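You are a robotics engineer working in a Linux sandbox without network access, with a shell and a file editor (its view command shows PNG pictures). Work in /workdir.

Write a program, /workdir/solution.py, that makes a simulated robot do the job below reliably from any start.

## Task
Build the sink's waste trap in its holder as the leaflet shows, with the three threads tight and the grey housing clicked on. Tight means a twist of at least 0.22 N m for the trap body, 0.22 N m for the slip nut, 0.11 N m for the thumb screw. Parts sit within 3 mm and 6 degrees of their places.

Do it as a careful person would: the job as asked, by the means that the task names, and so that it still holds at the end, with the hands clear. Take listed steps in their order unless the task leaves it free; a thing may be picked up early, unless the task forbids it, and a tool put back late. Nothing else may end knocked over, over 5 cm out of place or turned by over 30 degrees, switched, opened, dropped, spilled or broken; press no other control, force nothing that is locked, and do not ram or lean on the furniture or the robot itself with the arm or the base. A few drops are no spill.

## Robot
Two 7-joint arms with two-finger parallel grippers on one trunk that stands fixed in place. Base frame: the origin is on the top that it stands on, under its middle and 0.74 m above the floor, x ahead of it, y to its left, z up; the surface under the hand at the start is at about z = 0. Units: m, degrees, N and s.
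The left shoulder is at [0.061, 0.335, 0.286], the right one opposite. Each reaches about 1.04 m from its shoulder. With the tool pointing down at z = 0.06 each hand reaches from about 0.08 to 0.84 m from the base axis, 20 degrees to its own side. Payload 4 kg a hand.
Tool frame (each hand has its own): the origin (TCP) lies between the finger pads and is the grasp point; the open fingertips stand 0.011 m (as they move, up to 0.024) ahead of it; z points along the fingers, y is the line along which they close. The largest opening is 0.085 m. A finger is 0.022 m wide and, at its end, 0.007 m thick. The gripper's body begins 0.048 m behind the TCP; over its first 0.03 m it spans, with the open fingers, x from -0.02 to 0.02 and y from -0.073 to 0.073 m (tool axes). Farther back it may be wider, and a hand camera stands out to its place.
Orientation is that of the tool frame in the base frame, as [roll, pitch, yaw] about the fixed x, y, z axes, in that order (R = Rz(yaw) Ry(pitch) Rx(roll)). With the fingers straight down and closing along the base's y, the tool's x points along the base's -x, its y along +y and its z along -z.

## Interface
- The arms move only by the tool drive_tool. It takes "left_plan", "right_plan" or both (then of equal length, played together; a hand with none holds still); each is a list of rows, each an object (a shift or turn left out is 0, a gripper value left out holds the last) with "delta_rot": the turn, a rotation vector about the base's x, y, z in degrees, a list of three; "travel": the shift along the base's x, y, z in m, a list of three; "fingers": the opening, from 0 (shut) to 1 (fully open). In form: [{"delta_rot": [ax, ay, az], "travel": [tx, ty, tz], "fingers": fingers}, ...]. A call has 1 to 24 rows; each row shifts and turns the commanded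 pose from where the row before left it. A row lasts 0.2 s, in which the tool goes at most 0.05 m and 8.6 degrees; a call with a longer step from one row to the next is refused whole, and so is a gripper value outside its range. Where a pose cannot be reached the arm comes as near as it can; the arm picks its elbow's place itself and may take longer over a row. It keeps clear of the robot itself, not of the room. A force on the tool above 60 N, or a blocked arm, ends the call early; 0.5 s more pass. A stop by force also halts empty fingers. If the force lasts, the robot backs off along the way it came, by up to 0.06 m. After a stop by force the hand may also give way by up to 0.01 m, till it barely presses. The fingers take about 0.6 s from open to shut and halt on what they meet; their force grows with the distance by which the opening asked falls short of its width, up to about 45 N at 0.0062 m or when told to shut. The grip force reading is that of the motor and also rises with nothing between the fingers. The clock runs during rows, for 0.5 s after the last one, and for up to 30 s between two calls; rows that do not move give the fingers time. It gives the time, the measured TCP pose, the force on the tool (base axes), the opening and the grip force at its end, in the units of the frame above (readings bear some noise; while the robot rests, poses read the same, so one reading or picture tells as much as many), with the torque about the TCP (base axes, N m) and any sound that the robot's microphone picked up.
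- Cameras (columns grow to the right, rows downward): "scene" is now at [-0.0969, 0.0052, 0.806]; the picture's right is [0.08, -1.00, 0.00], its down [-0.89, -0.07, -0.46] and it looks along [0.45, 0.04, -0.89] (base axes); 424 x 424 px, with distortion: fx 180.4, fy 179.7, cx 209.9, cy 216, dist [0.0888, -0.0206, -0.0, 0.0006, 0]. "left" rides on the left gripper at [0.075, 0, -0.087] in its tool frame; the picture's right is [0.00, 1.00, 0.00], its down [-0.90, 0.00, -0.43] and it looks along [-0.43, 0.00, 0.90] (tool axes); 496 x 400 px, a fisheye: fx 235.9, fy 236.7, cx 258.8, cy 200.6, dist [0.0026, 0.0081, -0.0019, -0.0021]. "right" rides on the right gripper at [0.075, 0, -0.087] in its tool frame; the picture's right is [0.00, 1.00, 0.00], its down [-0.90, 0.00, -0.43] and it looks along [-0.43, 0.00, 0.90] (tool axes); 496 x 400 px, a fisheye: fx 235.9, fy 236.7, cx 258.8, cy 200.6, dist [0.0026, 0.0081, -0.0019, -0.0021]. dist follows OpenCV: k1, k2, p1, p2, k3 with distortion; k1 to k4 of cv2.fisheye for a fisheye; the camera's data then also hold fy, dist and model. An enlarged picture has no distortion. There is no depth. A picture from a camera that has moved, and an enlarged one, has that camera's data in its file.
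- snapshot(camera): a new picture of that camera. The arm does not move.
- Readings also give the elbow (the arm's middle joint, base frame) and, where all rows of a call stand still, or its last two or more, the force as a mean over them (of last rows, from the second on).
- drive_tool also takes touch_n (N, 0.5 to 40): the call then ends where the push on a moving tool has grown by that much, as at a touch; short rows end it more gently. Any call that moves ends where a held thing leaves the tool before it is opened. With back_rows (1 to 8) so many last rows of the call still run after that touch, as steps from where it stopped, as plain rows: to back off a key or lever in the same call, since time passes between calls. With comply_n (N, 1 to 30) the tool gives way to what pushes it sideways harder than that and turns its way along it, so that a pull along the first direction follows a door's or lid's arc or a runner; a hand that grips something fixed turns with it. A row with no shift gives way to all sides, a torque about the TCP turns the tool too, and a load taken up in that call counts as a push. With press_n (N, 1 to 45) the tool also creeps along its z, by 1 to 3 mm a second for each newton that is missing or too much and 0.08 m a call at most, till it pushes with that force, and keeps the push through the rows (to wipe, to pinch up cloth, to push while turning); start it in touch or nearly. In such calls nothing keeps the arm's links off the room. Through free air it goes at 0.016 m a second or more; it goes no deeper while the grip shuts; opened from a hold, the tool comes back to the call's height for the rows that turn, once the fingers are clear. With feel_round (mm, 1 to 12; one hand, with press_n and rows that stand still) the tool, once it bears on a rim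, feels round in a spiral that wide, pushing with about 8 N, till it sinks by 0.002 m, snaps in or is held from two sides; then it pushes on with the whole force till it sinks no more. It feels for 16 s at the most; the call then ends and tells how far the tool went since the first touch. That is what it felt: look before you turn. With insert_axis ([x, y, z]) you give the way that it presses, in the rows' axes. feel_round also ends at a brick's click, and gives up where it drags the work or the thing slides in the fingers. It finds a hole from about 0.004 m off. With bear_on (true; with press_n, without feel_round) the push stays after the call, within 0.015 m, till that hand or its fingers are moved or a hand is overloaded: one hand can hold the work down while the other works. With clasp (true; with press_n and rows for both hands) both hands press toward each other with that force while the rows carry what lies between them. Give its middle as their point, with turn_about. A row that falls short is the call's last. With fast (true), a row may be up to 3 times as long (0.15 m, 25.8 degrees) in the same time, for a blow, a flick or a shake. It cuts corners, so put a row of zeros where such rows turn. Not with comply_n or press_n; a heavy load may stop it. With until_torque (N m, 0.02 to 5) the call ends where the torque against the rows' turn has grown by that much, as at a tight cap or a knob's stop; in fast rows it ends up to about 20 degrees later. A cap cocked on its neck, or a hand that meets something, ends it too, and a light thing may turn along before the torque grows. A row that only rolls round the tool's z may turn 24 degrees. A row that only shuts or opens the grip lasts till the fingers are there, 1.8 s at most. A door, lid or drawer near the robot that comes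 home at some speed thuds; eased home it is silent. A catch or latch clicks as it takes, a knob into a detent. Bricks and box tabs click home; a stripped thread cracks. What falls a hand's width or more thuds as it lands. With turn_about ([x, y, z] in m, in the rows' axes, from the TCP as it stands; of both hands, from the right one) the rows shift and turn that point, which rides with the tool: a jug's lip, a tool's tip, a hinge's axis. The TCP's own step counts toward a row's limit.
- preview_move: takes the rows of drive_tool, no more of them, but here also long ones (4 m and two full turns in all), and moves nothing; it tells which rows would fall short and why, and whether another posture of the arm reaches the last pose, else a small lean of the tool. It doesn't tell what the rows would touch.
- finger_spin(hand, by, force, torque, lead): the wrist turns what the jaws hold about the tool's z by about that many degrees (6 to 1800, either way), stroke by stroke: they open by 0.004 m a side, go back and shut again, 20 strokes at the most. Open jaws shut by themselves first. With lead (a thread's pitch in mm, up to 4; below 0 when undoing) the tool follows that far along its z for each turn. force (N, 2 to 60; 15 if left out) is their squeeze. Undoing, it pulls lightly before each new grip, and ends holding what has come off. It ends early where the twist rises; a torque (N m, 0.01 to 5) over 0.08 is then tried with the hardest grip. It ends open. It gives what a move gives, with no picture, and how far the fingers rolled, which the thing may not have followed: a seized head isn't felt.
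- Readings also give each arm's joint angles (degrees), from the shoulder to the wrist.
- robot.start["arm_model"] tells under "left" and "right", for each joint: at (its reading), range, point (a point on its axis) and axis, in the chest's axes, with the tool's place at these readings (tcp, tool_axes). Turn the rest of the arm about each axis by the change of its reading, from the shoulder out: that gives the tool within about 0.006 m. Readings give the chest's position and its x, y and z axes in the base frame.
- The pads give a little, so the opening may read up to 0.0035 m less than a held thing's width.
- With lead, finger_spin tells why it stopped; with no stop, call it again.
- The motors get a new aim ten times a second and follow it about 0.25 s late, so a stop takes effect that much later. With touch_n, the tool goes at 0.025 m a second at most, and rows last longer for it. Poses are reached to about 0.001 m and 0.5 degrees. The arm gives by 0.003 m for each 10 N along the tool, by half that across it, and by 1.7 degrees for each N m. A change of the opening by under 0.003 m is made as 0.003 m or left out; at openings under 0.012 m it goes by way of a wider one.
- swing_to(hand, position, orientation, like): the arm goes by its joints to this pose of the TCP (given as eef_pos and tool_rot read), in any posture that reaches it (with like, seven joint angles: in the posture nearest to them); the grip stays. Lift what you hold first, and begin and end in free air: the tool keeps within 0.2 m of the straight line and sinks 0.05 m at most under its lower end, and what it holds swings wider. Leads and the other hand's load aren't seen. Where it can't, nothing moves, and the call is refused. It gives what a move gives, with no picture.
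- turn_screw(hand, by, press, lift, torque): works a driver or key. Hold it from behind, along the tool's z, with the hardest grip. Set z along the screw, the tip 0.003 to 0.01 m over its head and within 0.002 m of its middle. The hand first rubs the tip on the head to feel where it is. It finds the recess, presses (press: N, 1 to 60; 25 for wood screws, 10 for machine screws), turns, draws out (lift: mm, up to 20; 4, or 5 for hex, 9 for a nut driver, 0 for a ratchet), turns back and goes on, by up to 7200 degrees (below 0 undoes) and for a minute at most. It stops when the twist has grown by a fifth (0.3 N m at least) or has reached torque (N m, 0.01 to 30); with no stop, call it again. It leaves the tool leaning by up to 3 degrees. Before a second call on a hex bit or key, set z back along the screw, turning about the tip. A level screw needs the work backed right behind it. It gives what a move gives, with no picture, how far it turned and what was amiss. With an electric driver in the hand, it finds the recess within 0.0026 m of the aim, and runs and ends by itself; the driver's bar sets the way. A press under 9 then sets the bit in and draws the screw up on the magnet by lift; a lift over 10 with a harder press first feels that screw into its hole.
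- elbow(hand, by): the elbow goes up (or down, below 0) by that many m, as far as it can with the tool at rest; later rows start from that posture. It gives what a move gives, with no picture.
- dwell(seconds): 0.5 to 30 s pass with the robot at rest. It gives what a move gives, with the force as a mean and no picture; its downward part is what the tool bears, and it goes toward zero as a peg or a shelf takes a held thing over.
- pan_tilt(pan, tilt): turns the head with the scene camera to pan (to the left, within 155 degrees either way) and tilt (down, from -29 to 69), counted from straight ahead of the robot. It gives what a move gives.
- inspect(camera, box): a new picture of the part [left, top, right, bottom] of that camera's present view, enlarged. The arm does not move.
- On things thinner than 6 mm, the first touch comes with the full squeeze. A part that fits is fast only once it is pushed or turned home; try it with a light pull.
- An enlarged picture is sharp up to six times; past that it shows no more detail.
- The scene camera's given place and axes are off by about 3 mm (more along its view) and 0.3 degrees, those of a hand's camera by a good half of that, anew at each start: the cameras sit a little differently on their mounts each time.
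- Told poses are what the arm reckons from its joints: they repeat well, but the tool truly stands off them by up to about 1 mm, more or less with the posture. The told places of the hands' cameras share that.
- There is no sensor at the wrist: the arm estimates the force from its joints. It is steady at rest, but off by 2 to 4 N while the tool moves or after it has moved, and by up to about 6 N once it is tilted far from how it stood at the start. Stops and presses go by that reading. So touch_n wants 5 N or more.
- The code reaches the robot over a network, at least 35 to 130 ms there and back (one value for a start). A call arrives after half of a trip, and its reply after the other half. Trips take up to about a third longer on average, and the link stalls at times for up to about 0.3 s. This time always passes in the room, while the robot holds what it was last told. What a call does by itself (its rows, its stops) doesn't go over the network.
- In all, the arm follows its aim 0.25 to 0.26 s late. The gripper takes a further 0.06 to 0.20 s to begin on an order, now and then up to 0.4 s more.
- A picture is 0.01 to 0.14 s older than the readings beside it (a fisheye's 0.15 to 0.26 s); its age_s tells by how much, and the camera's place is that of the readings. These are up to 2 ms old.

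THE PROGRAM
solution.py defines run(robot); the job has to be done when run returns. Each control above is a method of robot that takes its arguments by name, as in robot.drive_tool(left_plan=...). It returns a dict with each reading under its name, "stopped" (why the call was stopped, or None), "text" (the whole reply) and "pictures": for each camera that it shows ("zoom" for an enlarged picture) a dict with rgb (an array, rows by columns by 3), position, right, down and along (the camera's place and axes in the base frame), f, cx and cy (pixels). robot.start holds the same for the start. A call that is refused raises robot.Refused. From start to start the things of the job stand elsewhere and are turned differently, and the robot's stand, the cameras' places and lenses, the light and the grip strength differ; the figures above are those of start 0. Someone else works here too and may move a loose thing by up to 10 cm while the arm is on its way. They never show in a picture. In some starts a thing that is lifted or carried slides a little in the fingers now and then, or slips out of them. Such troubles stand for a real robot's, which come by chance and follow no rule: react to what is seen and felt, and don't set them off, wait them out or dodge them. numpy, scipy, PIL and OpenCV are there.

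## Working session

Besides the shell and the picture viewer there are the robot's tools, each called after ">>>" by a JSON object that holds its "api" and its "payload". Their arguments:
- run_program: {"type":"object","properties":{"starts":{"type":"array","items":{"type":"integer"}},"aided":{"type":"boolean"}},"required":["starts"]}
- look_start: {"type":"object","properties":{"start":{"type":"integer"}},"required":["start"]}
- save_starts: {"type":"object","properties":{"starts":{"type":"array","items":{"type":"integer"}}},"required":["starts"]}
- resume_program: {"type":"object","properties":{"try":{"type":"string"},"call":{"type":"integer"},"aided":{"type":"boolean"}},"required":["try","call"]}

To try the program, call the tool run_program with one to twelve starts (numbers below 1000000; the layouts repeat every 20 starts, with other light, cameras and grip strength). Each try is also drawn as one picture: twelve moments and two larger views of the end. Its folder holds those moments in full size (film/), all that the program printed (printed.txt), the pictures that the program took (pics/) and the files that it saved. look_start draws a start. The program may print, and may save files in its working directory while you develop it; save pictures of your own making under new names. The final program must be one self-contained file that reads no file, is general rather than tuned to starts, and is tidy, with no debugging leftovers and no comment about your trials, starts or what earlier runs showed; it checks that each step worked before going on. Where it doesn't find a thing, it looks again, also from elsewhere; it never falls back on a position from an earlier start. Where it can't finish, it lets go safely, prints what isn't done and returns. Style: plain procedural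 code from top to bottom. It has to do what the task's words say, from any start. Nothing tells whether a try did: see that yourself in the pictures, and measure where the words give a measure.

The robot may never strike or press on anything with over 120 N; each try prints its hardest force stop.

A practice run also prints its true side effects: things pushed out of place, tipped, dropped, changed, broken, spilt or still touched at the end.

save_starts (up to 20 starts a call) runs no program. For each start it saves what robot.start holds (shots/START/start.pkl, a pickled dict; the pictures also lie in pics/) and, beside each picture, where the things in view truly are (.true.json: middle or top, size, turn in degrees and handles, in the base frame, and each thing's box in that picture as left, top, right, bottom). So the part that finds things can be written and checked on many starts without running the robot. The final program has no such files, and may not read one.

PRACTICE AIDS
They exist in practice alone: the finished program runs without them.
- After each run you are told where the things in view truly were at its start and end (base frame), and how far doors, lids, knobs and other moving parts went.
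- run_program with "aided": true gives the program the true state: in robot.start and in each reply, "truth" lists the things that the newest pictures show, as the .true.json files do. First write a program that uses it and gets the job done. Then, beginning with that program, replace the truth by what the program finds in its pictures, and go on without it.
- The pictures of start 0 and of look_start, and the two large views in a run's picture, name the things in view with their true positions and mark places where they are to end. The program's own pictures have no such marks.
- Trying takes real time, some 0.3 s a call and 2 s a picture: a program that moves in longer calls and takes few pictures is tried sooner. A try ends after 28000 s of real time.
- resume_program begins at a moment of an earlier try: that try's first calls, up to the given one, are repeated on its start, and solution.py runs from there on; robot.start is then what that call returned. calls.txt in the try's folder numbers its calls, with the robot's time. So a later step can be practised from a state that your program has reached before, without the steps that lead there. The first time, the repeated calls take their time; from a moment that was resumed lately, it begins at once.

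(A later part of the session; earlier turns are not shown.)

```bash
cd /workdir/dev; cat p3.py p4.py
```

```text
# ---------------------------------------------------------------- the parts

def polygon_edges(corners):
    corners = np.array(corners, float) * MM
    return list(zip(corners, np.roll(corners, -1, 0)))


OUTLET = frame([0, 0, 0.0375], turn(Y, 90))
SOLIDS = {
    'holder': [solid([(22, 12), (30, 12), (30, 23), (22, 23)], faint=(0, 1, 3)),
               solid([(22, 10), (60, 10), (60, 11), (22, 11)], faint=(0, 1, 2, 3))],
    'block': [solid([(3.5, 20.5), (25, 20.5), (25, 21.5), (3.5, 22)], faint=(0, 1, 2))],
    'cup': [solid([(0, 0), (18, 0), (18, 11.5), (23.5, 11.5), (27, 17), (28.3, 24), (28.4, 45.1), (24.5, 45.3),
                   (24.8, 60.5), (23.7, 62), (22.1, 62), (21.4, 61.1), (21.4, 16.7), (0, 16.7)],
                  faint=(1, 2, 3, 4, 5, 12))],
    'seal': [solid([(25.8, 0), (27.7, 0), (28.55, 1.1), (28.5, 2.8), (27.7, 3.9), (25.8, 3.9), (24.9, 2.8),
                    (25, 0.8)], faint=(0, 1, 4, 5))],
    'tube': [solid([(12.9, 0), (15.9, 0), (15.95, 59.2), (15.2, 60), (13.7, 60), (12.9, 59.2)])],
    'body': [solid([(25.4, 0), (28.2, 0.6), (28.4, 55), (20, 62), (20.2, 81.9), (16.4, 82), (16.4, 58), (25, 52)],
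                   faint=(6, 7)),
             solid([(12.5, 27), (15.5, 27), (15.5, 61), (12.5, 61)], faint=(0, 1), pose=OUTLET)],
    'pipe': [solid([(12.9, 0), (16.05, 0.8), (16.05, 78), (16.05, 95), (15.2, 96), (13.7, 96), (12.9, 95.2)])],
    'washer': [solid([(16.45, 0.7), (20.05, 1), (19.95, 5.2), (19.2, 6.1), (17.2, 6.1), (16.3, 5.2)],
                     faint=(3, 4))],
    'nut': [solid([(20.6, 0.3), (25.1, 1.2), (24.9, 21.7), (23.15, 24.2), (17.2, 24.2), (16.35, 23.2),
                   (16.4, 20.3), (20.4, 20.3)], faint=(7,))],
    'housing': [solid([(16.6, 0), (19.75, 0.3), (19.8, 20.4), (28.9, 34.5), (28.9, 42.4), (23, 42.5), (22.9, 45),
                       (22.1, 46), (20.6, 46), (19.8, 45.1), (19.8, 34), (12.7, 21)], faint=(2, 10, 11)),
                solid([(3.3, 22), (6.95, 22), (6.95, 35.5), (6.2, 36.5), (4.1, 36.5), (3.3, 35.5)],
                      faint=(0, 1))],
    'gasket': [solid([(23.45, 0.6), (29.05, 0.9), (28.95, 3.7), (28.2, 4.6), (24.15, 4.6), (23.3, 3.7)],
                     faint=(3, 4))],
    'strainer': [solid([(3.5, 0), (17.5, 0), (19.5, 9), (29.35, 9), (29.4, 11.3), (28.65, 12.1), (19.2, 12.1),
                        (15, 3), (3.5, 3)], faint=(0, 2))],
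    'screw': [solid([(0, 0), (2, 0), (3, 1.3), (2.9, 16), (6.5, 16.5), (6.4, 26), (10, 27.8), (10.1, 40.1),
                     (9.15, 41), (0, 41)])],
}
STRAIGHT_EDGES = {
    'holder': polygon_edges([about_z(30 + 60 * k) @ [21.4, 0, 23] for k in range(6)]),
    'block': polygon_edges([(-18, -18, 22), (18, -18, 22), (18, 18, 22), (-18, 18, 22)]),
}
FOOTPRINTS = {
    'holder': MM * np.array([(0, 0, 30, 23), (0, 0, 43, 12), (0, 56, 15, 8), (0, -56, 15, 8)]
                            + [(x, y, 17, 12) for x in (-29, 29) for y in (-29, 29)]),
    'block': MM * np.array([(x, y, 11, 22) for x in (-9, 9) for y in (-9, 9)]),
}

ORDER = ('cup', 'seal', 'tube', 'body', 'pipe', 'washer', 'nut', 'housing', 'gasket', 'strainer', 'screw')
RINGS = ('seal', 'washer', 'gasket')

RAIL = 0.009
SLANTS = {'housing': (75,), 'screw': (90, 75), 'strainer': ()}
YAWS = {'holder': range(-20, 40, 10), 'block': range(-30, 60, 15), 'body': range(0, 360, 20)}

# Tones against the table's (brightness, redness, yellowness), and how far they may stray.
SHADES = {'white': ((0.35, -0.14, -0.22), (0.3, 0.07, 0.1)), 'grey': ((-0.3, -0.18, -0.3), (0.3, 0.08, 0.12)),
          'steel': ((0.2, -0.16, -0.28), (0.5, 0.08, 0.12)), 'black': ((-1.0, -0.06, -0.18), (0.35, 0.1, 0.15)),
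          'red': ((-0.45, 0.65, -0.12), (0.35, 0.22, 0.15)), 'blue': ((-0.35, -0.5, -0.76), (0.35, 0.16, 0.22)),
          'brown': ((-0.25, 0.12, 0.03), (0.3, 0.05, 0.08))}
COLOURS = {'holder': 'grey', 'block': 'brown', 'cup': 'white', 'seal': 'black', 'tube': 'grey', 'body': 'white',
           'pipe': 'white', 'washer': 'red', 'nut': 'white', 'housing': 'grey', 'gasket': 'blue',
           'strainer': 'steel', 'screw': 'steel'}
LEAST_SHARE = {'seal': 0.07, 'washer': 0.07, 'gasket': 0.07, 'body': 0.35, 'screw': 0.12, 'pipe': 0.08, 'cup': 0.1}
USUAL_MATCH = {'holder': 0.48, 'block': 0.38, 'cup': 0.5, 'seal': 0.6, 'tube': 0.4, 'body': 0.55, 'pipe': 0.46,
               'washer': 0.5, 'nut': 0.6, 'housing': 0.42, 'gasket': 0.6, 'strainer': 0.6, 'screw': 0.3}

# Where the fingers take a part, in mm: its diameter there, the height of the fingertips in a grip
# from above, the height of a leaning grip, and the shoulder that such a grip must clear.
GRIPS = {'cup': (56.5, 20, 34, 0), 'tube': (32, 43.5, 53, 42.5), 'body': (40.3, 63.5, 72, 62.5),
         'pipe': (32, 58, 70, 0), 'nut': (50, 4, 13, 0), 'housing': (57.8, 24, 39, 0),
         'strainer': (58.8, 2.5, 10.5, 0), 'screw': (20.2, 26, 35, 0)}


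def radius_of(name):
    return SOLIDS[name][0]['corners'][:, 0].max()


def height_of(name):
    return SOLIDS[name][0]['corners'][:, 1].max()


def middle_of(name, pose):
    return apply(pose, height_of(name) / 2 * Z)


def upright(name, pose):
    return pose[2, 2] > 0.95 or (name in RINGS and pose[2, 2] < -0.95)


def outer_sides(body):
    """The rising sides of a solid's profile, as (radius, bottom, top)."""
    ends = zip(body['corners'], np.roll(body['corners'], -1, 0))
    return [(max(r0, r1), z0, z1) for (r0, z0), (r1, z1) in ends if z1 - z0 > 0.9 * MM]


def solid_balls(body, pose):
    balls = []
    for radius, bottom, top in outer_sides(body):
        size = min(radius, 5 * MM)
        inset = min(size, (top - bottom) / 2)
        for z in np.linspace(bottom + inset, top - inset, int((top - bottom) / 0.013) + 1):
            rim = ring_points(radius - size, z, int(radius / (2.2 * MM)) + 1)[0]
            balls.append(np.c_[apply(pose @ body['pose'], rim), np.full(len(rim), size)])
    return np.vstack(balls)


def part_balls(name, pose):
    """A part as balls (x, y, z, radius) under its skin."""
    return np.vstack([solid_balls(body, pose) for body in SOLIDS[name]])


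def part_posts(name, pose):
    """A part as upright cylinders (x, y, radius, bottom, top)."""
    if name in FOOTPRINTS:
        return np.array([(*apply(pose, [x, y, 0])[:2], radius, 0, top) for x, y, radius, top in FOOTPRINTS[name]])
    posts = []
    for body in SOLIDS[name]:
        place = pose @ body['pose']
        if abs(place[2, 2]) > 0.98:
            for radius, bottom, top in outer_sides(body):
                ends = apply(place, [bottom * Z, top * Z])
                posts.append((*ends.mean(0)[:2], radius, *np.sort(ends[:, 2])))
        else:
            posts += [(x, y, radius, z - radius, z + radius) for x, y, z, radius in solid_balls(body, pose)]
    return np.array(posts)


# ---------------------------------------------------------------- planning

PARKED = np.array([-75.0, 10, 0, 95, 0, 75, 0])
ROOMY = 0.025
APPROACH = 0.075
SCREW_IN_BLOCK = 0.006


def obstacles(*without):
    parts = [part_posts(name, pose) for name, pose in job['poses'].items() if name not in without]
    return np.vstack([fixed_posts(), job['clutter'], job['rail'], *parts])


def parked_balls(hand):
    return np.vstack([arm_balls(hand, PARKED), placed(forward(hand, PARKED)[2], gripper_balls(0.085)[:3])])


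def posture(hand, poses, balls, posts, near=None):
    """The room along these neighbouring tool poses and the joints at the first, in the best posture."""
    best = -1.0, None
    idle = body_balls(other(hand)) if job['steadying'] == other(hand) else parked_balls(other(hand))
    for swivel in (0, 25, -25, 50, -50):
        chain = [solve_arm(hand, poses[0], swivel, near)]
        for pose in poses[1:]:
            chain.append(None if chain[-1] is None else solve_arm(hand, pose, swivel, chain[-1]))
        if chain[-1] is None or np.abs(np.diff(chain, axis=0)).max(initial=0) > 50:
            continue
        room = min(ROOMY, *[arm_gap(hand, joints, balls, posts, idle) for joints in chain])
        spare = min((JOINT_LIMITS - np.abs(chain)).min(), 15)
        score = room * (1 - abs(swivel) / 150) * (0.5 + spare / 30) if room > 0 else room
        if score > best[0]:
            best = score, chain[0]
        if score > ROOMY * 0.8:
            break
    return best


def way_room(hand, start, end, balls, posts, idle):
    """The least room on a swing from one posture to another; near its ends less is needed."""
    count = int(np.abs(end - start).max() / 4) + 3
    room = ROOMY
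    for share in np.linspace(0, 1, count):
        joints = start + share * (end - start)
        ends = placed(forward(hand, joints)[2], balls)
        gap = min(arm_gap(hand, joints, balls, posts, idle), (ends[:, 2] - ends[:, 3]).min())
        room = min(room, gap + max(0, 0.02 - 0.002 * np.abs(end - start).max() * min(share, 1 - share)))
        if room < 0:
            break
    return room


def raised(hand, joints, heights):
    """Postures above this one, with the tool as it is or else pointing down."""
    tool = forward(hand, joints)[2]
    level = aligning(tool[:3, 2], -Z) @ tool[:3, :3]
    out = unit((tool[:3, 3] - shoulder(hand)) * [1, 1, 0])
    for height in heights:
        place = tool[:3, 3] + max(height - tool[2, 3], 0.03) * Z
        for pose in (frame(place, tool[:3, :3]), frame(place, level), frame(place + 0.08 * out, level)):
            higher = solve_arm(hand, pose, near=joints)
            if higher is not None and np.abs(higher - joints).max() < 70:
                yield higher
                break


def detours(goal):
    """No posture on the way at first, then one with the hand held high, then others like it."""
    high = np.array([0.0, 5, 0, 75, 0, 85, goal[6]])
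    yield []
    yield [high]
    for _ in range(16):
        yield [np.clip(high + job['chance'].uniform(-1, 1, 7) * [70, 15, 0, 25, 60, 25, 90], -160, 160)]


def whim():
    """A small random bonus for a choice, which grows with each setback so that another one gets its turn."""
    return job['setbacks'] * 2 * MM * job['chance'].random()


def find_way(hand, goal, balls, posts):
    """Postures that lead to the goal with room to spare, over as low a way as will do."""
    start, idle = joints_of(hand), body_balls(other(hand))[::2]
    heights = (0.14, 0.22, 0.32, 0.42)
    firsts, lasts = [start, *raised(hand, start, heights)], [goal, *raised(hand, goal, heights)]
    rooms, best = {}, (-1.0, None)
    for count, middle in enumerate(detours(goal)):
        if count > 1 and best[0] > 0.008:
            break
        for i, k in sorted(np.ndindex(len(firsts), len(lasts)), key=lambda pair: (max(pair), sum(pair))):
            way = [start, *[firsts[i]] * (i > 0), *middle, *[lasts[k]] * (k > 0), goal]
            room = ROOMY
            for a, b in zip(way, way[1:]):
                key = a.tobytes(), b.tobytes()
                if key not in rooms:
                    rooms[key] = way_room(hand, a, b, balls, posts, idle)
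                room = min(room, rooms[key])
                if room <= best[0]:
                    break
            if room >= 0.02:
                return way[1:]
            best = max(best, (room, way[1:]), key=lambda option: option[0])
    if best[0] < 0.003:
        raise Setback('there is no clear way for the arm')
    return best[1]


def swing_along(hand, goal, pose=None):
    """Swings in pieces that are short enough for the tool to follow the way that was checked."""
    start = joints_of(hand)
    places = np.array([forward(hand, joints)[2][:3, 3] for joints in np.linspace(start, goal, 9)])
    bulge = np.linalg.norm(places - np.linspace(places[0], places[-1], 9), axis=1).max()
    if bulge < 0.12 and places[:, 2].min() > places[[0, -1], 2].min() - 0.025 and swing(hand, goal, pose):
        return
    if np.abs(goal - start).max() > 12:
        swing_along(hand, (start + goal) / 2)
        swing_along(hand, goal, pose)
    elif move(hand, forward(hand, goal)[2] if pose is None else pose):
        raise Setback('the arm was stopped on its way')


def tool_balls(hand):
    """The gripper and what it holds, in the tool's frame."""
    grip = job['load'].get(hand)
    return np.vstack([gripper_balls(width_of(hand))] + ([part_balls(grip['name'], grip['held'])] if grip else []))


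def travel(hand, joints, pose=None):
    if joints is not PARKED and not job['steadying']:
        park(other(hand))
    way = find_way(hand, joints, tool_balls(hand), obstacles())
    for stop in way[:-1]:
        swing_along(hand, stop)
    swing_along(hand, joints, pose)
    if joints is not PARKED:
        drive(hand, [{}] * 3)


def park(hand):
    if norm(tool_of(hand)[:3, 3] - forward(hand, PARKED)[2][:3, 3]) > 0.02:
        travel(hand, PARKED)


def attitude_of(pose):
    """Whether a part stands (0), lies (90) or is upside down (180)."""
    return 90 * round(angle_between(pose[:3, 2], Z) / 90)


def opening_for(width):
    return width + (11 * MM if width < 0.01 else 18 * MM)


def pinch(point, width, axes, beyond=8 * MM):
    """The tool's pose with its fingertips that far beyond a point, but clear of the table."""
    tool = frame(point + (beyond - tip_reach(width)) * axes[:, 2], axes)
    lowest = apply(tool, tip_reach(width) * Z)[2] - 11 * MM * abs(axes[2, 0])
    return shifted(tool, max(0, 2 * MM - lowest) * Z)


def wall_point(name, pose, axes):
    """The underside of a ring's wall on the side of the tool's y."""
    out = unit(axes[:, 1] - (axes[:, 1] @ pose[:3, 2]) * pose[:3, 2])
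    return pose[:3, 3] + SOLIDS[name][0]['corners'][:, 0].mean() * out


def high_side(name, pose):
    """The greatest height of a part's lower rim."""
    return pose[2, 3] + radius_of(name) * norm(pose[:2, 2])


def grips_on(name, pose, pitch):
    """The grips on a part with the tool leaning by pitch, as (tool pose, width)."""
    if name in RINGS:
        wall = np.ptp(SOLIDS[name][0]['corners'][:, 0])
        for axes in (downward(yaw, pitch) for yaw in range(0, 360, 15)):
            tips = wall_point(name, pose, axes) + (8 * MM * abs(axes[2, 0]) - 0.7 * MM) * Z
            if wall_point(name, pose, axes)[2] > high_side(name, pose) - 1.5 * MM:
                yield frame(tips - tip_reach(wall) * axes[:, 2], axes), wall
        return
    width, deep, height, ledge = np.array(GRIPS[name]) * MM
    axis, lying = pose[:3, 2], attitude_of(pose) == 90
    for yaw in heading(axis) + np.array([0, 180]) if lying else range(0, 360, 15):
        axes = downward(yaw, pitch)
        along = axis @ axes
        if along[2] < -0.99:
            yield pinch(apply(pose, deep * Z), width, axes, 0), width
        elif along[2] < 0.25 or not lying:
            clear = ledge + 11 * MM * abs(along[0]) + 8 * MM * max(0, -along[2])
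            yield pinch(apply(pose, max(height, clear) * Z), width, axes), width
        if lying and abs(pitch) <= 25 and name == 'body':
            yield pinch(apply(pose @ OUTLET, 0.049 * Z), 0.031, downward(yaw + 90, pitch)), 0.031
            if along[2] > -0.05:
                yield pinch(apply(pose, 0.006 * Z), 0.057, axes), 0.057
        elif lying and abs(pitch) <= 25 and height_of(name) < 0.065:
            yield pinch(middle_of(name, pose), height_of(name), downward(yaw + 90, pitch)), height_of(name)


def backed(tool, by=APPROACH):
    """The pose from which the hand comes in: back along the fingers, and mostly up."""
    return shifted(tool, by * unit(Z - tool[:3, 2]))


def grip_options(name, pose, pitches, posts, hands=HANDS, wanted=lambda held: True):
    """The grips that can be reached, the best first; pitches are listed from the most welcome on."""
    if name in RINGS:
        posts = posts[posts[:, 4] > high_side(name, pose) + 2 * MM]
    options = []
    for rank, pitch in enumerate(pitches):
        for tool, width in [*grips_on(name, pose, pitch), *(grips_on(name, pose, -pitch) if pitch else ())]:
            balls, held = gripper_balls(opening_for(width)), inverse(tool) @ pose
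            way_in = [backed(tool), backed(tool, APPROACH / 2), tool]
            lifted = np.vstack([part_balls(name, way @ held) for way in way_in[:2]])
            if not wanted(held) or min(gap_to_posts(placed(tool, balls), posts), gap_to_posts(lifted, fixed_posts())) < 0:
                continue
            for hand in hands:
                room, joints = posture(hand, way_in, balls, posts, joints_of(hand))
                stretch = norm((pose[:3, 3] - shoulder(hand))[:2])
                if room > 1.5 * MM:
                    merit = min(room, 0.018) + 0.1 * room - 0.005 * rank - 0.01 * abs(stretch - 0.35) + whim()
                    options.append({'name': name, 'hand': hand, 'held': held, 'width': width, 'joints': joints,
                                    'room': room, 'merit': merit - 1e-5 * abs(joints[6] - 90)})
        if any(option['room'] > 0.015 for option in options):
            break
    return sorted(options, key=lambda option: -option['merit'])


def lean_of(held):
    """The angle between a held part's axis and the way back along the tool."""
    return angle_between(held[:3, 2], -Z)


def direct_grips(name, pose, posts, hands=HANDS):
    """The grips with which a part can go into the trap."""
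    return [] if attitude_of(pose) else grip_options(name, pose, (0, 15), posts, hands)


def righting_grips(name, pose, posts):
    """The grips with which a part can be stood upright."""
    pitches = (45, 35, 25, 55) if attitude_of(pose) else (0, 15, 30, 45, 60)
    return grip_options(name, pose, pitches, posts, wanted=lambda held: lean_of(held) < 70)


def shifting_grips(name, pose, posts):
    """The grips with which a part can only be laid down elsewhere."""
    pitches = {0: (), 90: (0, 12, 25), 180: (45, 55)}[attitude_of(pose)]
    return grip_options(name, pose, pitches, posts)


def site_posts():
    """The room that the finished trap needs, with the circle that its outlet sweeps."""
    x, y, _ = job['poses']['holder'][:3, 3]
    return np.array([(x, y, 0.03, 0, 0.225), (x, y, 0.066, 0.082, 0.122)])


def free_spots(near, posts):
    """Places in front of the robot where a part could be put down, the best first."""
    spots = np.array([(x, y, 0.0) for x in np.arange(0.17, 0.5, 0.02) for y in np.arange(-0.35, 0.56, 0.02)])
    posts = posts[posts[:, 0] < 0.62]
    room = (np.hypot(spots[:, :1] - posts[:, 0], spots[:, 1:2] - posts[:, 1]) - posts[:, 2]).min(1)
    merit = np.minimum(room, 0.09) - 0.05 * np.linalg.norm(spots - near, axis=1) + [3 * whim() for _ in spots]
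    chosen = []
    for k in np.argsort(-merit):
        if room[k] > 0.04 and all(norm(spots[k] - spot) > 0.07 for spot in chosen):
            chosen.append(spots[k])
    return chosen[:8]


def put_down_option(grip, targets, posts, rise=0.04, enough=0.8 * ROOMY):
    """The roomiest of these poses for a part that is held this way, as (room, pose, joints above it)."""
    hand, opened = grip['hand'], gripper_balls(opening_for(grip['width']))
    balls = np.vstack([opened, part_balls(grip['name'], grip['held'])])
    best = -1.0, None, None
    for target in targets:
        tool = target @ inverse(grip['held'])
        if tool[2, 2] > -0.3 or gap_to_posts(placed(tool, balls), posts) <= best[0]:
            continue
        room, joints = posture(hand, [shifted(tool, rise * Z), tool], balls, posts, joints_of(hand))
        room = min(room, posture(hand, [tool, backed(tool)], opened, posts)[0])
        if room > best[0]:
            best = room, target, joints
        if room > enough:
            break
    return best


def on_table(name, axes, spot):
    """The pose in which a part that is turned this way touches the table at a spot."""
    pose = frame(spot - height_of(name) / 2 * axes[:, 2], axes)
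    rims = [apply(pose @ body['pose'], ring_points(r, z, 24)[0]) for body in SOLIDS[name] for r, z in body['corners']]
    return shifted(pose, -np.vstack(rims)[:, 2].min() * Z)


def plan_put_down(grip, near):
    """Where a held part can be put: upright if the grip allows, the screw in its block, or else lying."""
    name, lean, back = grip['name'], lean_of(grip['held']), unit(-grip['held'][2, :3] * [1, 1, 0])
    attitude = 0 if lean < 74 else 90 if lean < 115 else 75
    turned = [about_z(yaw) @ turn(np.cross(back, Z), attitude) for yaw in range(0, 360, 30)]
    if name == 'screw' and attitude == 0:
        hole = job['poses']['block'][:3, 3] + SCREW_IN_BLOCK * Z
        return put_down_option(grip, [frame(hole, a) for a in turned], obstacles(name, 'block'), 0.05)
    posts = np.vstack([obstacles(name), site_posts()])
    targets = (on_table(name, axes, spot) for spot in free_spots(near, posts) for axes in turned)
    if attitude == 90:
        targets = (t for t in targets if any(g['room'] > 0.015 for g in righting_grips(name, t, posts)))
    return put_down_option(grip, targets, posts)


def plan_regrip(name, posts):
    """The grip by which a part is best brought nearer to standing free; None if there is none."""
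    pose, best = job['poses'][name], (2 * MM, None)
    for grips in (righting_grips, shifting_grips):
        for grip in grips(name, pose, posts)[:6]:
            if grip['room'] > best[0] + 3 * MM * bool(best[1]):
                room = min(grip['room'], plan_put_down(grip, pose[:3, 3])[0])
                best = max(best, (room, dict(grip, room=room)), key=lambda option: option[0])
        if best[0] > 6 * MM:
            break
    return best[1]


def ease_of(name, posts):
    """The room that the best way of taking a part has among these obstacles."""
    grips = direct_grips(name, job['poses'][name], posts)[:1] or [plan_regrip(name, posts)]
    return grips[0]['room'] if grips[0] else 0.0


def shut_in(name):
    """Whether the growing trap would hit a loose part or keep the hands from it."""
    pose, earlier = job['poses'][name], ORDER[:ORDER.index(name) + 1]
    if name in RINGS or norm((pose[:3, 3] - job['poses']['holder'][:3, 3])[:2]) > 0.22:
        return False
    if gap_to_posts(part_balls(name, pose), site_posts()) < 6 * MM:
        return True
    later = ease_of(name, np.vstack([obstacles(*earlier), site_posts()]))
    return later < 6 * MM and ease_of(name, obstacles(name)) > later + MM
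```

```bash
cd /workdir/dev; cat p5.py; cat log.py; cat sb.sh lg.sh; cat /tmp/a.py; cat resume.txt
```

```text
# ---------------------------------------------------------------- finding things

CELL = 1.25 * MM
TALLEST = 0.15
LOOKOUTS = ((0.14, 0.55), (0.2, 0.02), (0.36, 0.28), (0.38, -0.12), (0.2, -0.3), (0.06, 0.17), (0.06, -0.17),
            (0.45, 0.55), (0.45, -0.45), (0.12, -0.58), (0.58, 0.1))


def top_view(views, low, high, cell=CELL):
    """Pictures from one place, redrawn as a camera there would see the table if it looked straight down."""
    eye = views[-1]['pose'][:3, 3]
    xs, ys = np.arange(high[0], low[0], -cell), np.arange(high[1], low[1], -cell)
    table = np.dstack([*np.meshgrid(xs, ys, indexing='ij'), np.zeros((len(xs), len(ys)))])
    total, weight = np.zeros(table.shape, np.float32), np.zeros(table.shape[:2], np.float32)
    for view in views:
        pixels = project(view, table).astype(np.float32)
        inset = np.minimum(pixels, np.array(view['rgb'].shape[1::-1]) - 1 - pixels).min(2)
        share = np.clip(inset, 0, 20) * (view['f'][0] / 500) ** 4
        total += cv2.remap(view['rgb'], pixels, None, cv2.INTER_CUBIC) * share[..., None]
        weight += share
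    return {'pose': frame(eye, np.c_[-Y, -X, -Z]), 'f': np.full(2, eye[2] / cell), 'model': None, 'dist': None,
            'middle': (high - eye[:2])[::-1] / cell, 'rgb': np.clip(total / (weight[..., None] + 1e-9), 0, 255),
            'shown': weight > 0, 'sharp': weight > 5, 'table': table, 'cell': cell}


def tones(rgb):
    """Brightness, redness and yellowness, all as logarithms."""
    r, g, b = np.moveaxis(np.log(rgb + 6), -1, 0)
    return np.stack([(r + g + b) / 3, r - g, g - b], -1)


def against_table(view):
    """The view's tones less those of the bare table, which are fitted as a smooth surface."""
    tone = tones(cv2.GaussianBlur(view['rgb'], (0, 0), 0.8))
    coarse, shown = tone[::8, ::8], view['shown'][::8, ::8]
    x, y, _ = np.moveaxis(view['table'][::8, ::8], -1, 0)
    wood = shown & (coarse[..., 1] > 0.03) & (coarse[..., 2] > 0.12) & (x > 0) & (x < 0.42)
    table = usual = np.median(coarse[wood], 0)
    x, y = x - x[wood].mean(), y - y[wood].mean()
    terms = np.dstack([x ** 0, x, y, x * x, x * y, y * y]).reshape(-1, 6)
    for _ in range(4):
        miss = (coarse - table) / (0.3, 0.05, 0.08)
        weighted = terms.T * (np.exp(-(miss ** 2).sum(2)) * shown).ravel()
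        normal = weighted @ terms + np.diag([0, 1, 1, 3, 3, 3]) * 3
        table = usual + (terms @ np.linalg.solve(normal, weighted @ (coarse - usual).reshape(-1, 3))).reshape(coarse.shape)
    return tone - cv2.resize(table.astype(np.float32), tone.shape[1::-1])


def disc(view, radius):
    return cv2.getStructuringElement(cv2.MORPH_ELLIPSE, (2 * round(radius / view['cell']) + 1,) * 2)


def shadow_of(view, balls):
    """The part of a top view that these balls cover."""
    cover = np.zeros(view['shown'].shape, np.uint8)
    balls = balls[view['pose'][2, 3] - balls[:, 2] > 2.5 * balls[:, 3]]
    for ball, pixel in zip(balls, project(view, balls[:, :3])):
        radius = ball[3] / MM * pixels_per_mm(view, ball[:3]) * 1.15
        cv2.circle(cover, pixel.round().astype(int).tolist(), int(radius) + 1, 1, -1)
    return cover.astype(bool)


def post_balls(posts):
    return np.vstack([np.zeros((0, 4))] + [rod((x, y, bottom), (x, y, top), radius) for x, y, radius, bottom, top in posts])


def read_table(view):
    """Adds to a top view where it shows the robot, and where anything else than the bare table."""
    view['tones'] = against_table(view)
    bright, red, yellow = np.moveaxis(view['tones'], -1, 0)
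    hue = np.hypot(red / 0.085, (yellow - 0.15 * np.minimum(bright, 0)) / 0.13)
    view['oddness'] = np.max([hue, bright / -0.7, bright / 0.45], 0) * view['shown']
    things = view['oddness'] > 1
    view['things'] = things.astype(np.float32)
    robot = [body_balls(hand) for hand in HANDS] + [post_balls(fixed_posts()[fixed_posts()[:, 4] < 0.35])]
    view['robot'] = shadow_of(view, np.vstack(robot))
    view['shore'] = cv2.distanceTransform((things | ~view['shown']).astype(np.uint8), cv2.DIST_L2, 3)
    return view


def likeness(view, shade):
    """For each pixel, how near its colour is to this shade."""
    if shade not in view:
        middle, spread = np.array(SHADES[shade], np.float32)
        near = np.exp(-0.5 * (((view['tones'] - middle) / spread) ** 2).sum(2))
        view[shade] = cv2.dilate(near * view.get('shown', True), np.ones((2, 2)))
    return view[shade]


def skin_points(view, name, pose):
    """Points spread evenly over what the view shows of the part's main solid."""
    corners, eye = SOLIDS[name][0]['corners'], view['pose'][:3, 3]
    points, areas = [], []
    for a, b in zip(corners, np.roll(corners, -1, 0)):
        out = unit(np.array([b[1] - a[1], a[0] - b[0]]))
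        for radius, height in line_points(a, b, 0.012)[0] + 0.3 * MM * out:
            ring = ring_points(radius, height, 16)[0]
            normals = (unit(ring * [1, 1, 0]) * out[0] + out[1] * Z) @ pose[:3, :3].T
            facing = (normals * unit(eye - apply(pose, ring))).sum(1) * (normals[:, 2] > -0.1)
            points.append(ring)
            areas.append(np.maximum(facing, 0) * (1.3 + normals[:, 2]) * radius * min(norm(b - a), 0.012))
    points, areas = np.vstack(points), np.concatenate(areas)
    areas = np.cumsum(areas * unhidden(apply(pose, points), eye, [(name, pose)], ()))
    return points[np.searchsorted(areas, (np.arange(32) + 0.5) / 32 * areas[-1])]


def attitudes(name):
    """The poses in which a part may rest over the origin: as it is laid out, or else any way."""
    handled = name in job['handled']
    if name in RINGS:
        return [frame(RAIL * Z)] + [frame()] * handled
    standing = [frame(axes=about_z(yaw)) for yaw in YAWS.get(name, [0])]
    if name in FOOTPRINTS or not (handled or name in ('body', 'screw')):
        return standing
    lying = [on_table(name, about_y(slant) @ about_z(roll), 0) for roll in ((79, -79) if name == 'body' else (0,))
             for slant in SLANTS.get(name, (90,))[:1 + handled]]
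    lying = [frame(axes=about_z(yaw)) @ pose for yaw in range(0, 360, 15) for pose in lying]
    inverted = [pose @ on_table(name, about_y(180), 0) for pose in standing]
    return lying + handled * (inverted + standing * (name != 'screw'))


def resting_freedoms(name, pose):
    if abs(pose[2, 2]) > 0.9:
        return slides(X, Y) + (tilts(Z) if name in YAWS else [])
    return slides(X, Y) + (tilts(Z, pose[:3, 2]) if name == 'body' else tilts(Z))


def colour_match(view, name, pose, shifts):
    pixels = project(view, apply(pose, skin_points(view, name, pose)) + shifts[:, None])
    colour = sample(likeness(view, COLOURS[name]), pixels).mean(1)
    if name == 'holder':
        pixels = project(view, apply(pose, ring_points(0.039, 0.012, 24)[0]) + shifts[:, None])
        colour *= np.minimum(3 * sample(likeness(view, 'brown'), pixels).mean(1), 1)
    return colour


def edge_match(view, name, pose, shifts, blur):
    points, ways = visible_edges(view, name, pose, spacing=4 * MM)
    if len(points) < 12:
        return np.zeros(len(shifts))
    normals = edge_normals(view, pose, points, ways)[1]
    pixels = project(view, apply(pose, points) + shifts[:, None])
    strength = edge_strength(gradients(view, blur * pixels_per_mm(view, pose[:3, 3])), pixels, normals)
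    return (strength / (strength + 5)).mean(1)


def outline(view, name, pose):
    """The convex outline of the part in a view, in pixels."""
    rims = [apply(body['pose'], ring_points(r, z, 24)[0]) for body in SOLIDS[name] for r, z in body['corners']]
    return cv2.convexHull(project(view, apply(pose, np.vstack(rims))).astype(np.float32))[:, 0]


def apartness(view, name, pose, shifts):
    """How much of the picture just around the part is bare table."""
    corners = outline(view, name, pose)
    ends = np.roll(corners, -1, 0)
    lengths = np.cumsum(np.linalg.norm(ends - corners, axis=1))
    k = np.searchsorted(lengths, (np.arange(24) + 0.5) / 24 * lengths[-1])
    along = unit(ends - corners)[k]
    halo = ends[k] - along * (lengths[k] - (np.arange(24) + 0.5) / 24 * lengths[-1])[:, None]
    halo += np.c_[along[:, 1], -along[:, 0]] * 6 * MM / view['cell']
    middle = middle_of(name, pose)
    moves = project(view, middle + shifts) - project(view, middle)
    return 1 - sample(view['things'], halo + moves[:, None]).mean(1)


def match(view, name, pose, shifts, blur):
    """How well colour, edges and surroundings fit the part at each of these shifts."""
    scores = np.sqrt(colour_match(view, name, pose, shifts)) * (0.3 + 0.7 * apartness(view, name, pose, shifts))
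    best = np.argsort(-scores)[:400]
    edges = np.zeros(len(shifts))
    edges[best] = edge_match(view, name, pose, shifts[best], blur)
    return scores * edges


def judged(view, name, pose):
    """A pose near this one that matches the top view best, as (score, name, pose)."""
    pose = refine(view, name, pose, resting_freedoms(name, pose), slack=3.0)[1]
    return match(view, name, pose, np.zeros((1, 3)), 1.0)[0] / USUAL_MATCH[name], name, pose


def covered(view, margin):
    """The part of a top view that the known things cover."""
    cover = np.zeros(view['shown'].shape, np.uint8)
    for name, pose in job['poses'].items():
        cv2.fillConvexPoly(cover, outline(view, name, pose).round().astype(np.int32), 1)
        if name in FOOTPRINTS:
            cover |= shadow_of(view, post_balls(part_posts(name, pose)))
    return cv2.dilate(cover, disc(view, margin)).astype(bool)


def sightings(view, name):
    """The places where the top view may show the part, as (score, name, pose)."""
    size = 2 * round(radius_of(name) / view['cell']) + 1
    known = covered(view, 3 * MM)
    share = cv2.blur(likeness(view, COLOURS[name]) * ~known, (size, size))
    hidden = cv2.erode(view['robot'].astype(np.uint8), disc(view, 0.025)) | known | ~view['sharp']
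    likely = (share > LEAST_SHARE.get(name, 0.17)) & (view['shore'] * view['cell'] < 0.04) & (hidden == 0)
    step = 2 if name == 'screw' else 3
    spots = view['table'][::step, ::step].reshape(-1, 3)
    pixels = project(view, spots + min(height_of(name) / 2, 0.028) * Z)
    spots = spots[(sample(likely.astype(np.float32), pixels) > 0.5) & in_picture(view, pixels) & (spots[:, 0] < 0.68)]
    taken = [(*place[:2], 0.015) for doubted, place in job['doubts'] if doubted == name]
    for x, y, radius in taken + list(job['bystanders'][:, :3]) * (name in job['last_seen']):
        spots = spots[np.hypot(spots[:, 0] - x, spots[:, 1] - y) > radius]
    patches = np.unique((spots / 0.2).round(), axis=0, return_inverse=True)[1].ravel()
    rough = []
    for patch in np.unique(patches):
        middle = spots[patches == patch].mean(0)
        for attitude in attitudes(name):
            pose, shifts = shifted(attitude, middle), spots[patches == patch] - middle
            scores = match(view, name, pose, shifts, 1.7)
            rough += [(scores[k], shifted(pose, shifts[k])) for k in np.argsort(-scores)[:40:3]]
    chosen = []
    for _, pose in sorted(rough, key=lambda option: -option[0]):
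        if len(chosen) < 6 and all(norm((pose - p)[:3] * [0.02, 0.02, 0.02, 1]) > 0.012 for p in chosen):
            chosen.append(pose)
    return [judged(view, name, pose) for pose in chosen]


def identify(view):
    """Looks in a top view for everything whose place is not known; the surest finds come first."""
    for least, later in ((0.8, ['tube', 'screw']), (0.56, ['tube', 'screw']), (0.56, [])):
        found = [option for name in missing() if name not in later for option in sightings(view, name)]
        for score, name, pose in sorted(found, key=lambda option: -option[0]):
            if score > least and name in missing() and share_under(view, covered(view, MM), name, pose) < 0.4:
                job['poses'][name] = pose


def share_under(view, mask, name, pose):
    return sample(mask.astype(np.float32), project(view, apply(pose, skin_points(view, name, pose)))).mean()


def missing():
    return [name for name in USUAL_MATCH if name not in job['poses'] and name not in held_names()]


def rail_posts():
    """The thin rest of the rings, which lies along the line through them."""
    places = [job['poses'][name][:3, 3] for name in RINGS if name in job['poses'] and name not in job['handled']]
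    if len(places) == 3:
        along = unit(places[2] - places[0])
        line = np.linspace(places[0] - 0.027 * along, places[2] + 0.027 * along, 22)
        job['rail'] = np.array([(x, y, 0.011, 0, RAIL) for x, y, _ in line])
    return job['rail']


def strange_things(view):
    """Where a top view shows any thing, and where one that is neither known nor a mere shadow."""
    things = cv2.morphologyEx(view['things'], cv2.MORPH_OPEN, disc(view, 2.5 * MM))
    things = cv2.morphologyEx(things, cv2.MORPH_CLOSE, disc(view, 6 * MM)).astype(np.uint8)
    _, holes, sizes, _ = cv2.connectedComponentsWithStats(1 - things)
    things |= (sizes[:, cv2.CC_STAT_AREA] * view['cell'] ** 2 < 0.004)[holes]
    known = covered(view, 6 * MM) | view['robot'] | shadow_of(view, post_balls(rail_posts()))
    patches = ndimage.label(cv2.morphologyEx(things * ~known, cv2.MORPH_OPEN, disc(view, 5 * MM)))[0]
    plain = cv2.erode((view['oddness'] > 1.45).astype(np.uint8), disc(view, 2.5 * MM))
    return things, np.isin(patches, np.setdiff1d(patches[plain > 0], 0)).astype(np.uint8)


def clutter_in(view):
    """Whatever else is on the table, as posts that are as tall as the picture allows.

    A large white sheet is a leaflet on its stand, which slopes away from its near edge.
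    """
    things, strange = strange_things(view)
    large = cv2.morphologyEx(strange * (likeness(view, 'blue') < 0.1), cv2.MORPH_OPEN, disc(view, 0.05))
    leaflet = cv2.dilate(large, disc(view, 0.025)) > 0
    x = view['table'][..., 0]
    near_edge = np.maximum.accumulate(np.where(strange, -1, x)[::-1], 0)[::-1]
    tallest = np.where(leaflet, 0.005 + 1.6 * (x - near_edge), TALLEST)
    room = (cv2.dilate(things, disc(view, 4 * MM)) | ~view['shown']).astype(np.float32)
    inland = cv2.distanceTransform(strange, cv2.DIST_L2, 3) * view['cell']
    posts = []
    for step, zone in ((7, inland < 0.04), (28, inland > 0.03)):
        cells = (strange * zone * (x > 0) * (x < 0.75))[::step, ::step] > 0
        feet, heights = view['table'][::step, ::step][cells], np.arange(0.006, 0.28, 0.006)
        filled = sample(room, project(view, feet[:, None] + heights[:, None] * Z)) > 0.5
        tops = np.minimum(0.006 + 0.006 * np.cumprod(filled, axis=1).sum(1), tallest[::step, ::step][cells])
        size = np.full(len(feet), 0.75 * step * view['cell'])
        posts.append(np.c_[feet[:, :2], size, 0 * size, tops])
    return np.vstack(posts)


def held_names():
    return [grip['name'] for grip in job['load'].values()]


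def recheck(view):
    """Forgets the loose things that a top view shows to have left their places."""
    for name, pose in list(job['poses'].items()):
        if name != 'holder' and not in_trap(name):
            del job['poses'][name]
            hidden = share_under(view, covered(view, MM) | view['robot'] | ~view['sharp'], name, pose) > 0.3
            if hidden or judged(view, name, pose)[0] > 0.5:
                job['poses'][name] = pose
            else:
                job['last_seen'][name] = pose[:3, 3]


def survey():
    """Looks the whole table over with the head camera."""
    for hand in HANDS:
        park(hand)
    act('pan_tilt', pan=0, tilt=63)
    wide = snapshot('scene')
    job['head_axes'] = wide['told'][:3, :3]
    tiles = [enlarge('scene', [(x + a, y + b, 0) for a in (-0.21, 0.21) for b in (-0.2, 0.2)], wide)
             for x in (0.1, 0.48) for y in (-0.46, -0.1, 0.26, 0.6)]
    view = job['overview'] = read_table(top_view([wide, *tiles], np.array([-0.15, -0.85]), np.array([0.85, 0.9])))
    recheck(view)
    identify(view)
    job['clutter'] = clutter_in(view)


def visit(hands, tools):
    """Takes an empty hand to the first of these tool poses that has room; gives that hand, or None."""
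    for tool in tools:
        for hand in hands:
            room, joints = posture(hand, [tool], tool_balls(hand), obstacles(), joints_of(hand))
            if room > 0.01 and hand not in job['load']:
                travel(hand, joints, tool)
                return hand
    return None


def look_from_above(spot, heights):
    """Takes a hand's camera over a spot of the table; gives that hand, or None."""
    tools = [frame([*spot[:2], height] - downward(yaw) @ CAMERA_MOUNT, downward(yaw))
             for height in heights for yaw in (0, 45, -45, 90, -90, 135, -135, 180)]
    return visit(sorted(HANDS, key=lambda h: norm((shoulder(h) - spot)[:2])), tools)


def look_down(spot):
    """Looks at a piece of the table with a hand camera, for what the head cannot see."""
    spot = np.array([*spot[:2], 0])
    hand = look_from_above(spot, (0.42,))
    if hand:
        views = [snapshot(hand), enlarge(hand, [spot + (a, b, 0) for a in (-0.2, 0.2) for b in (-0.2, 0.2)])]
        view = read_table(top_view(views, spot[:2] - 0.33, spot[:2] + 0.33))
        view['sharp'] &= np.abs(view['table'] - spot).max(2) < 0.23
        identify(view)
        job['clutter'] = clutter_in(job['overview'])


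def search(name):
    """Looks for a thing where it was last seen, then with the head, then from other places."""
    if name in job['last_seen']:
        look_down(job['last_seen'][name])
    if name in missing():
        survey()
    for spot in LOOKOUTS:
        if name in missing():
            look_down(spot)
    if name in missing():
        job['doubts'].clear()
        job['handled'].add(name)
        raise Setback(f'the {name} is nowhere to be seen')


# ======== development logging
import pickle, time, os, traceback
np.set_printoptions(precision=4, suppress=True, linewidth=200)
TN = {'cup':'trap cup','seal':'cup seal','tube':'dip tube','pipe':'inlet pipe','washer':'pipe washer','gasket':'waste gasket','strainer':'waste strainer','body':'trap body','nut':'slip nut','housing':'waste housing','screw':'thumb screw','block':'screw block'}
L = {'n': 0, 'truth': {}, 'file': None, 'depth': 0, 'cpu': time.process_time(), 'k': 0}
def log(*a):
    if L['file'] is None: L['file'] = open('log.txt', 'w')
    print(f"{L['n']:4d} {job['now'].get('t', 0):7.1f} " + '  ' * L['depth'] + ' '.join(str(x) for x in a), file=L['file'], flush=True)
def mm(v): return '[' + ' '.join(f'{x * 1000:.1f}' for x in v) + ']'
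def ps(p): return f"{mm(p[:3, 3])} tilt {angle_between(p[:3, 2], Z):.1f} yaw {heading(p[:3, 0]):.0f}"
def tr(name, pose=None):
    t = L['truth'].get(TN.get(name))
    if not t or t[0] < L['n']: return ''
    t = t[1]
    d = '' if pose is None else ' err ' + mm(middle_of(name, pose) - t['centre'])
    return f"| TRUE {mm(t['centre'])} tilt {t['tilt']} yaw {t['yaw']} z {mm(t['foot_top_z'])}{d}"
_act = act
def act(name, **arguments):
    cpu = time.process_time() - L['cpu']
    try: r = _act(name, **arguments)
    except Setback as e:
        log('REFUSED', name, e); raise
    L['n'] += 1; L['cpu'] = time.process_time()
    for t in r.get('truth') or []: L['truth'][t['name']] = (L['n'], t)
    hand = arguments.get('hand') or ('left' if 'left_plan' in arguments else 'right' if 'right_plan' in arguments else None)
    opts = {k: (np.round(v, 3).tolist() if isinstance(v, list) else v) for k, v in arguments.items() if k not in ('left_plan', 'right_plan', 'hand', 'position', 'orientation', 'like')}
    rows = arguments.get('left_plan') or arguments.get('right_plan')
    s = f". {name[:6]} {(hand or '-')[0]} " + (f"{len(rows)}r " if rows else '') + (f"f={rows[0]['fingers'] * 85:.1f} " if rows and 'fingers' in rows[0] else '') + (str(opts) if opts else '')
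    if hand: s += f" -> {mm(r[hand + '_eef_pos'])} F{np.round(r[hand + '_wrist_force'], 1)} w{r[hand + '_gripper_width'] * 1000:.1f} j7 {r[hand + '_joint angles'][6]:.0f}"
    if r.get('stopped'): s += f" STOP {r['stopped']}"
    if r.get('heard'): s += f" HEARD {r['heard']}"
    extra = [l for l in r.get('text', '').split('\n') if l and not l.startswith(('t:', 'left', 'right', 'chest', 'head', 'stopped', 'heard'))]
    if name in ('finger_spin',) or 'feel_round' in arguments or 'until_torque' in arguments: s += f" M{r[hand + '_moment']} {extra}"
    if cpu > 1.5: s += f' cpu {cpu:.1f}'
    log(s)
    return r
def picture(tag, view, items):
    L['k'] += 1
    name = f"v{L['n']:04d}_{tag}"
    im = np.ascontiguousarray(view['rgb'][:, :, ::-1]).astype(np.uint8)
    meta = {k: x for k, x in view.items() if isinstance(k, str) and k not in ('rgb', 'tones', *SHADES)}
    meta.update(png=cv2.imencode('.png', im)[1], items=items, table=job['lens'][view['camera']]['table'], tool=tool_of(view['camera']), width=width_of(view['camera']), truth={k: t for k, (n, t) in L['truth'].items() if n == L['n']}, poses=dict(job['poses']), built=list(job['built']))
    pickle.dump(meta, open(name + '.pkl', 'wb'))
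    for n, pose, others in items:
        p, w = visible_edges(view, n, pose, others, view['boxes'], 2.5 * MM)
        for u in project(view, apply(pose, p)): cv2.circle(im, tuple(int(round(x * 8)) for x in u), 7, (0, 255, 0), -1, cv2.LINE_AA, 3)
    cv2.putText(im, name, (4, 16), 0, 0.55, (0, 0, 255), 2)
    cv2.imwrite(name + '.jpg', im)
_best_fit = best_fit
def best_fit(view, name, starts, shifts, freedoms, others=(), possible=lambda p: True):
    q, pose = _best_fit(view, name, starts, shifts, freedoms, others, possible)
    if not L.get('held'): log(f'fit {name} q={q:.2f}', ps(pose), tr(name, pose))
    if not L.get('held'): picture(name, view, [(name, pose, others)])
    return q, pose
_has_colour = has_colour
def has_colour(view, name, pose, others=()):
    if name not in RINGS: return True
    points = apply(pose, skin_points(view, name, pose))
    points = points[unhidden(points, view['pose'][:3, 3], others, view['boxes'])]
    L.setdefault('col', []).append(round(float(sample(likeness(view, COLOURS[name]), project(view, points)).mean()), 2) if len(points) > 3 else -1)
    return _has_colour(view, name, pose, others)
_fit_held = fit_held
def fit_held(view, grip):
    before = tool_of(grip['hand']) @ grip['held']
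    pose = before
    try:
        L['held'] = True; pose = _fit_held(view, grip)
        q = refine(view, grip['name'], pose, slides(Z), (), view['boxes'], 0.5)[0]
        log(f"held {grip['name']} q={q:.2f}", ps(pose), 'moved', mm(pose[:3, 3] - before[:3, 3]), tr(grip['name'], pose))
        return pose
    finally:
        L['held'] = False; picture('held_' + grip['name'], view, [(grip['name'], pose, ())])
def traced(fn, show=lambda *a: '', result=lambda r: ''):
    def wrapper(*a, **k):
        log(f'> {fn.__name__}', show(*a))
        L['depth'] += 1; L['col'] = []
        try: r = fn(*a, **k)
        except Setback as e:
            log(f'!! {fn.__name__}: {e}', L['col'][:30] or ''); raise
        finally: L['depth'] -= 1
        if result(r): log(f'< {fn.__name__}', result(r), ('colour ' + str(L['col'][:30])) if L['col'] and fn.__name__.startswith('look') else '')
        return r
    return wrapper
def gs(g): return f"{g['name']} {g['hand']} lean {lean_of(g['held']):.0f} w {g['width'] * 1000:.1f} room {g['room'] * 1000:.1f}"
def strs(*a): return ' '.join(gs(x) if isinstance(x, dict) and 'held' in x else x if isinstance(x, str) else '' for x in a)
for _n in 'locate_ survey look_where_left look_down get_bearings pick_up put_down regrip withdraw line_up find_hexagon set_in settle_ring grip_in_trap hold_housing release_housing tighten click_housing leave_off let_go stand_over_trap'.split():
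    if _n in globals(): globals()[_n] = traced(globals()[_n], strs)
look_at = traced(look_at, strs, ps); look_in_trap = traced(look_in_trap, strs, ps)
calibrate = traced(calibrate, strs, lambda r: ps(r) + ' mounts ' + ' '.join(mm(job['mount'][h][:3, 3]) + str(Rotation.from_matrix(job['mount'][h][:3, :3]).as_rotvec(degrees=True).round(2)) for h in HANDS))
lower = traced(lower, strs, lambda r: f'{r * 1000:.1f}')
_identify = identify
def identify(view):
    before = set(job['poses']); _identify(view)
    for n in job['poses']:
        if n not in before: log('found', n, ps(job['poses'][n]))
    log('missing', missing())
_install = traced(install, strs)
def slim(v): return {k: x for k, x in v.items() if isinstance(k, str)} if isinstance(v, dict) else v
def install(name):
    state = {k: v for k, v in job.items() if k not in ('robot', 'now', 'overview')}
    state['now'] = {k: v for k, v in job['now'].items() if k != 'pictures'}
    if L.get('ov') is not job['overview']:
        L['ov'] = job['overview']; L['ovf'] = os.path.abspath(f"overview_{L['n']}.pkl")
        pickle.dump({k: (x.astype(np.float16) if getattr(x, 'ndim', 0) > 1 and x.size > 1000 and x.dtype.kind == 'f' and k != 'table' else x) for k, x in slim(job['overview']).items() if k not in SHADES and k != 'table'} | {'corner': job['overview']['table'][0, 0]}, open(L['ovf'], 'wb'))
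    pickle.dump((L['n'], name, state, os.path.basename(L['ovf'])), open(f"job_{L['n']:04d}_{name}.pkl", 'wb'))
    return _install(name)
def restore(path):
    n, name, state, ovf = pickle.load(open(path, 'rb'))
    job.update(setbacks=0, chance=np.random.default_rng(0), bystanders=state['clutter']); job.update(state); L['n'] = n
    ov = pickle.load(open(os.path.join(os.path.dirname(path), ovf), 'rb'))
    ov = {k: (x.astype(np.float32) if getattr(x, 'dtype', None) == np.float16 else x) for k, x in ov.items()}
    h, w = ov['shown'].shape; c = ov.pop('corner')
    ov['table'] = np.dstack([*np.meshgrid(c[0] - CELL * np.arange(h), c[1] - CELL * np.arange(w), indexing='ij'), np.zeros((h, w))])
    job['overview'] = ov
    return name
_run = run
def run(robot):
    t0 = time.time()
    try:
        if robot.start['t'] > 0:
            job['robot'] = robot
            import glob
            folder = open('/workdir/dev/resume.txt').read().strip()
            files = [f for f in sorted(glob.glob(folder + '/job_*.pkl')) if abs(pickle.load(open(f, 'rb'))[2]['now']['t'] - robot.start['t']) < 1e9]
            f = min(files, key=lambda f: abs(pickle.load(open(f, 'rb'))[2]['now']['t'] - robot.start['t']))
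            first = restore(f); job['now'] = {**job['now'], **robot.start}; log('resumed', f)
            for name in ORDER[ORDER.index(first):]:
                if not persist(install, name): break
            persist(leave_off); print('built', job['built'])
        else: _run(robot)
    except Exception:
        log(traceback.format_exc()); print(traceback.format_exc()[-600:])
    log('end; real', round(time.time() - t0), 'cpu', round(time.process_time()))
#!/bin/bash
grep -E '^ *[0-9]+ +[0-9.]+ (> install|  !! install|end;)' $(ls -d /workdir/runs/$1 2>/dev/null || ls -d /workdir/runs/$1*)/log.txt | sed 's/  */ /g; s/ \[[0-9., -]*\]$//; s/> install /@/; s/!! install: /!!/' | cut -c1-70 | awk '{$2=""; printf "%s;", $0} END {print ""}' | sed 's/  */ /g; s/ @/@/g'
#!/bin/bash
# lg.sh run from to [all]   -> log lines between call numbers
f=$(ls -d /workdir/runs/$1 2>/dev/null || ls -d /workdir/runs/$1*)/log.txt
awk -v a=$2 -v b=$3 '($1+0>=a && $1+0<=b) || $1 !~ /^[0-9]+$/' $f | if [ -z "$4" ]; then grep -v '^ *[0-9]* *[0-9.]* *\. \|^ *[0-9]* *[0-9.]* *fit [a-z]* .*XXX' ; else cat; fi | sed 's/  */ /g; s/colour \(\[[^]]\{0,40\}\).*/col \1/' | sed "s/ col \[.*//; s/ \[[0-9.]*, [0-9., -]*\]*$//; s/stopped in row \([0-9]*\) ([a-z ]*): /r\1 /" | cut -c1-${W:-190}
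import sys; sys.path.insert(0,'/workdir/dev')
from lib import *
import lib
fs=[f for n in RINGS for f in sorted(glob.glob('/workdir/runs/04[01]*/v*_held_%s.pkl'%n))]
job['setbacks']=0; out=[]
for f in fs:
    v=load_view(f); name,pose,_=v['items'][0]
    t=v['truth'].get(TN[name])
    if not t or v['width']<.003: continue
    tool=v['tool']; x,y,z=tool[:3,:3].T; c=np.array(t['centre'])
    lib.tool_of=lambda h:tool
    w=np.ptp(SOLIDS[name][0]['corners'][:,0])
    held=frame([0,v['width']/2-radius_of(name)-.0003,tip_reach(w)-.0007],np.diag([1,-1,-1.]))
    t0=time.process_time()
    try: p=fit_held(v,dict(name=name,hand='left',held=held,width=w))
    except Setback as e: print(f[-27:],e); continue
    e=norm(middle_of(name,p)-c); dt=angle_between(p[:3,2],Z)-t['tilt']; out.append((e*1e3,abs(dt),time.process_time()-t0))
    if e>.0018 or abs(dt)>1.5: print(f[-27:],mm(middle_of(name,p)-c),dt)
print(len(out),np.mean(out,0),np.max(out,0))
/workdir/runs/039_start1
```

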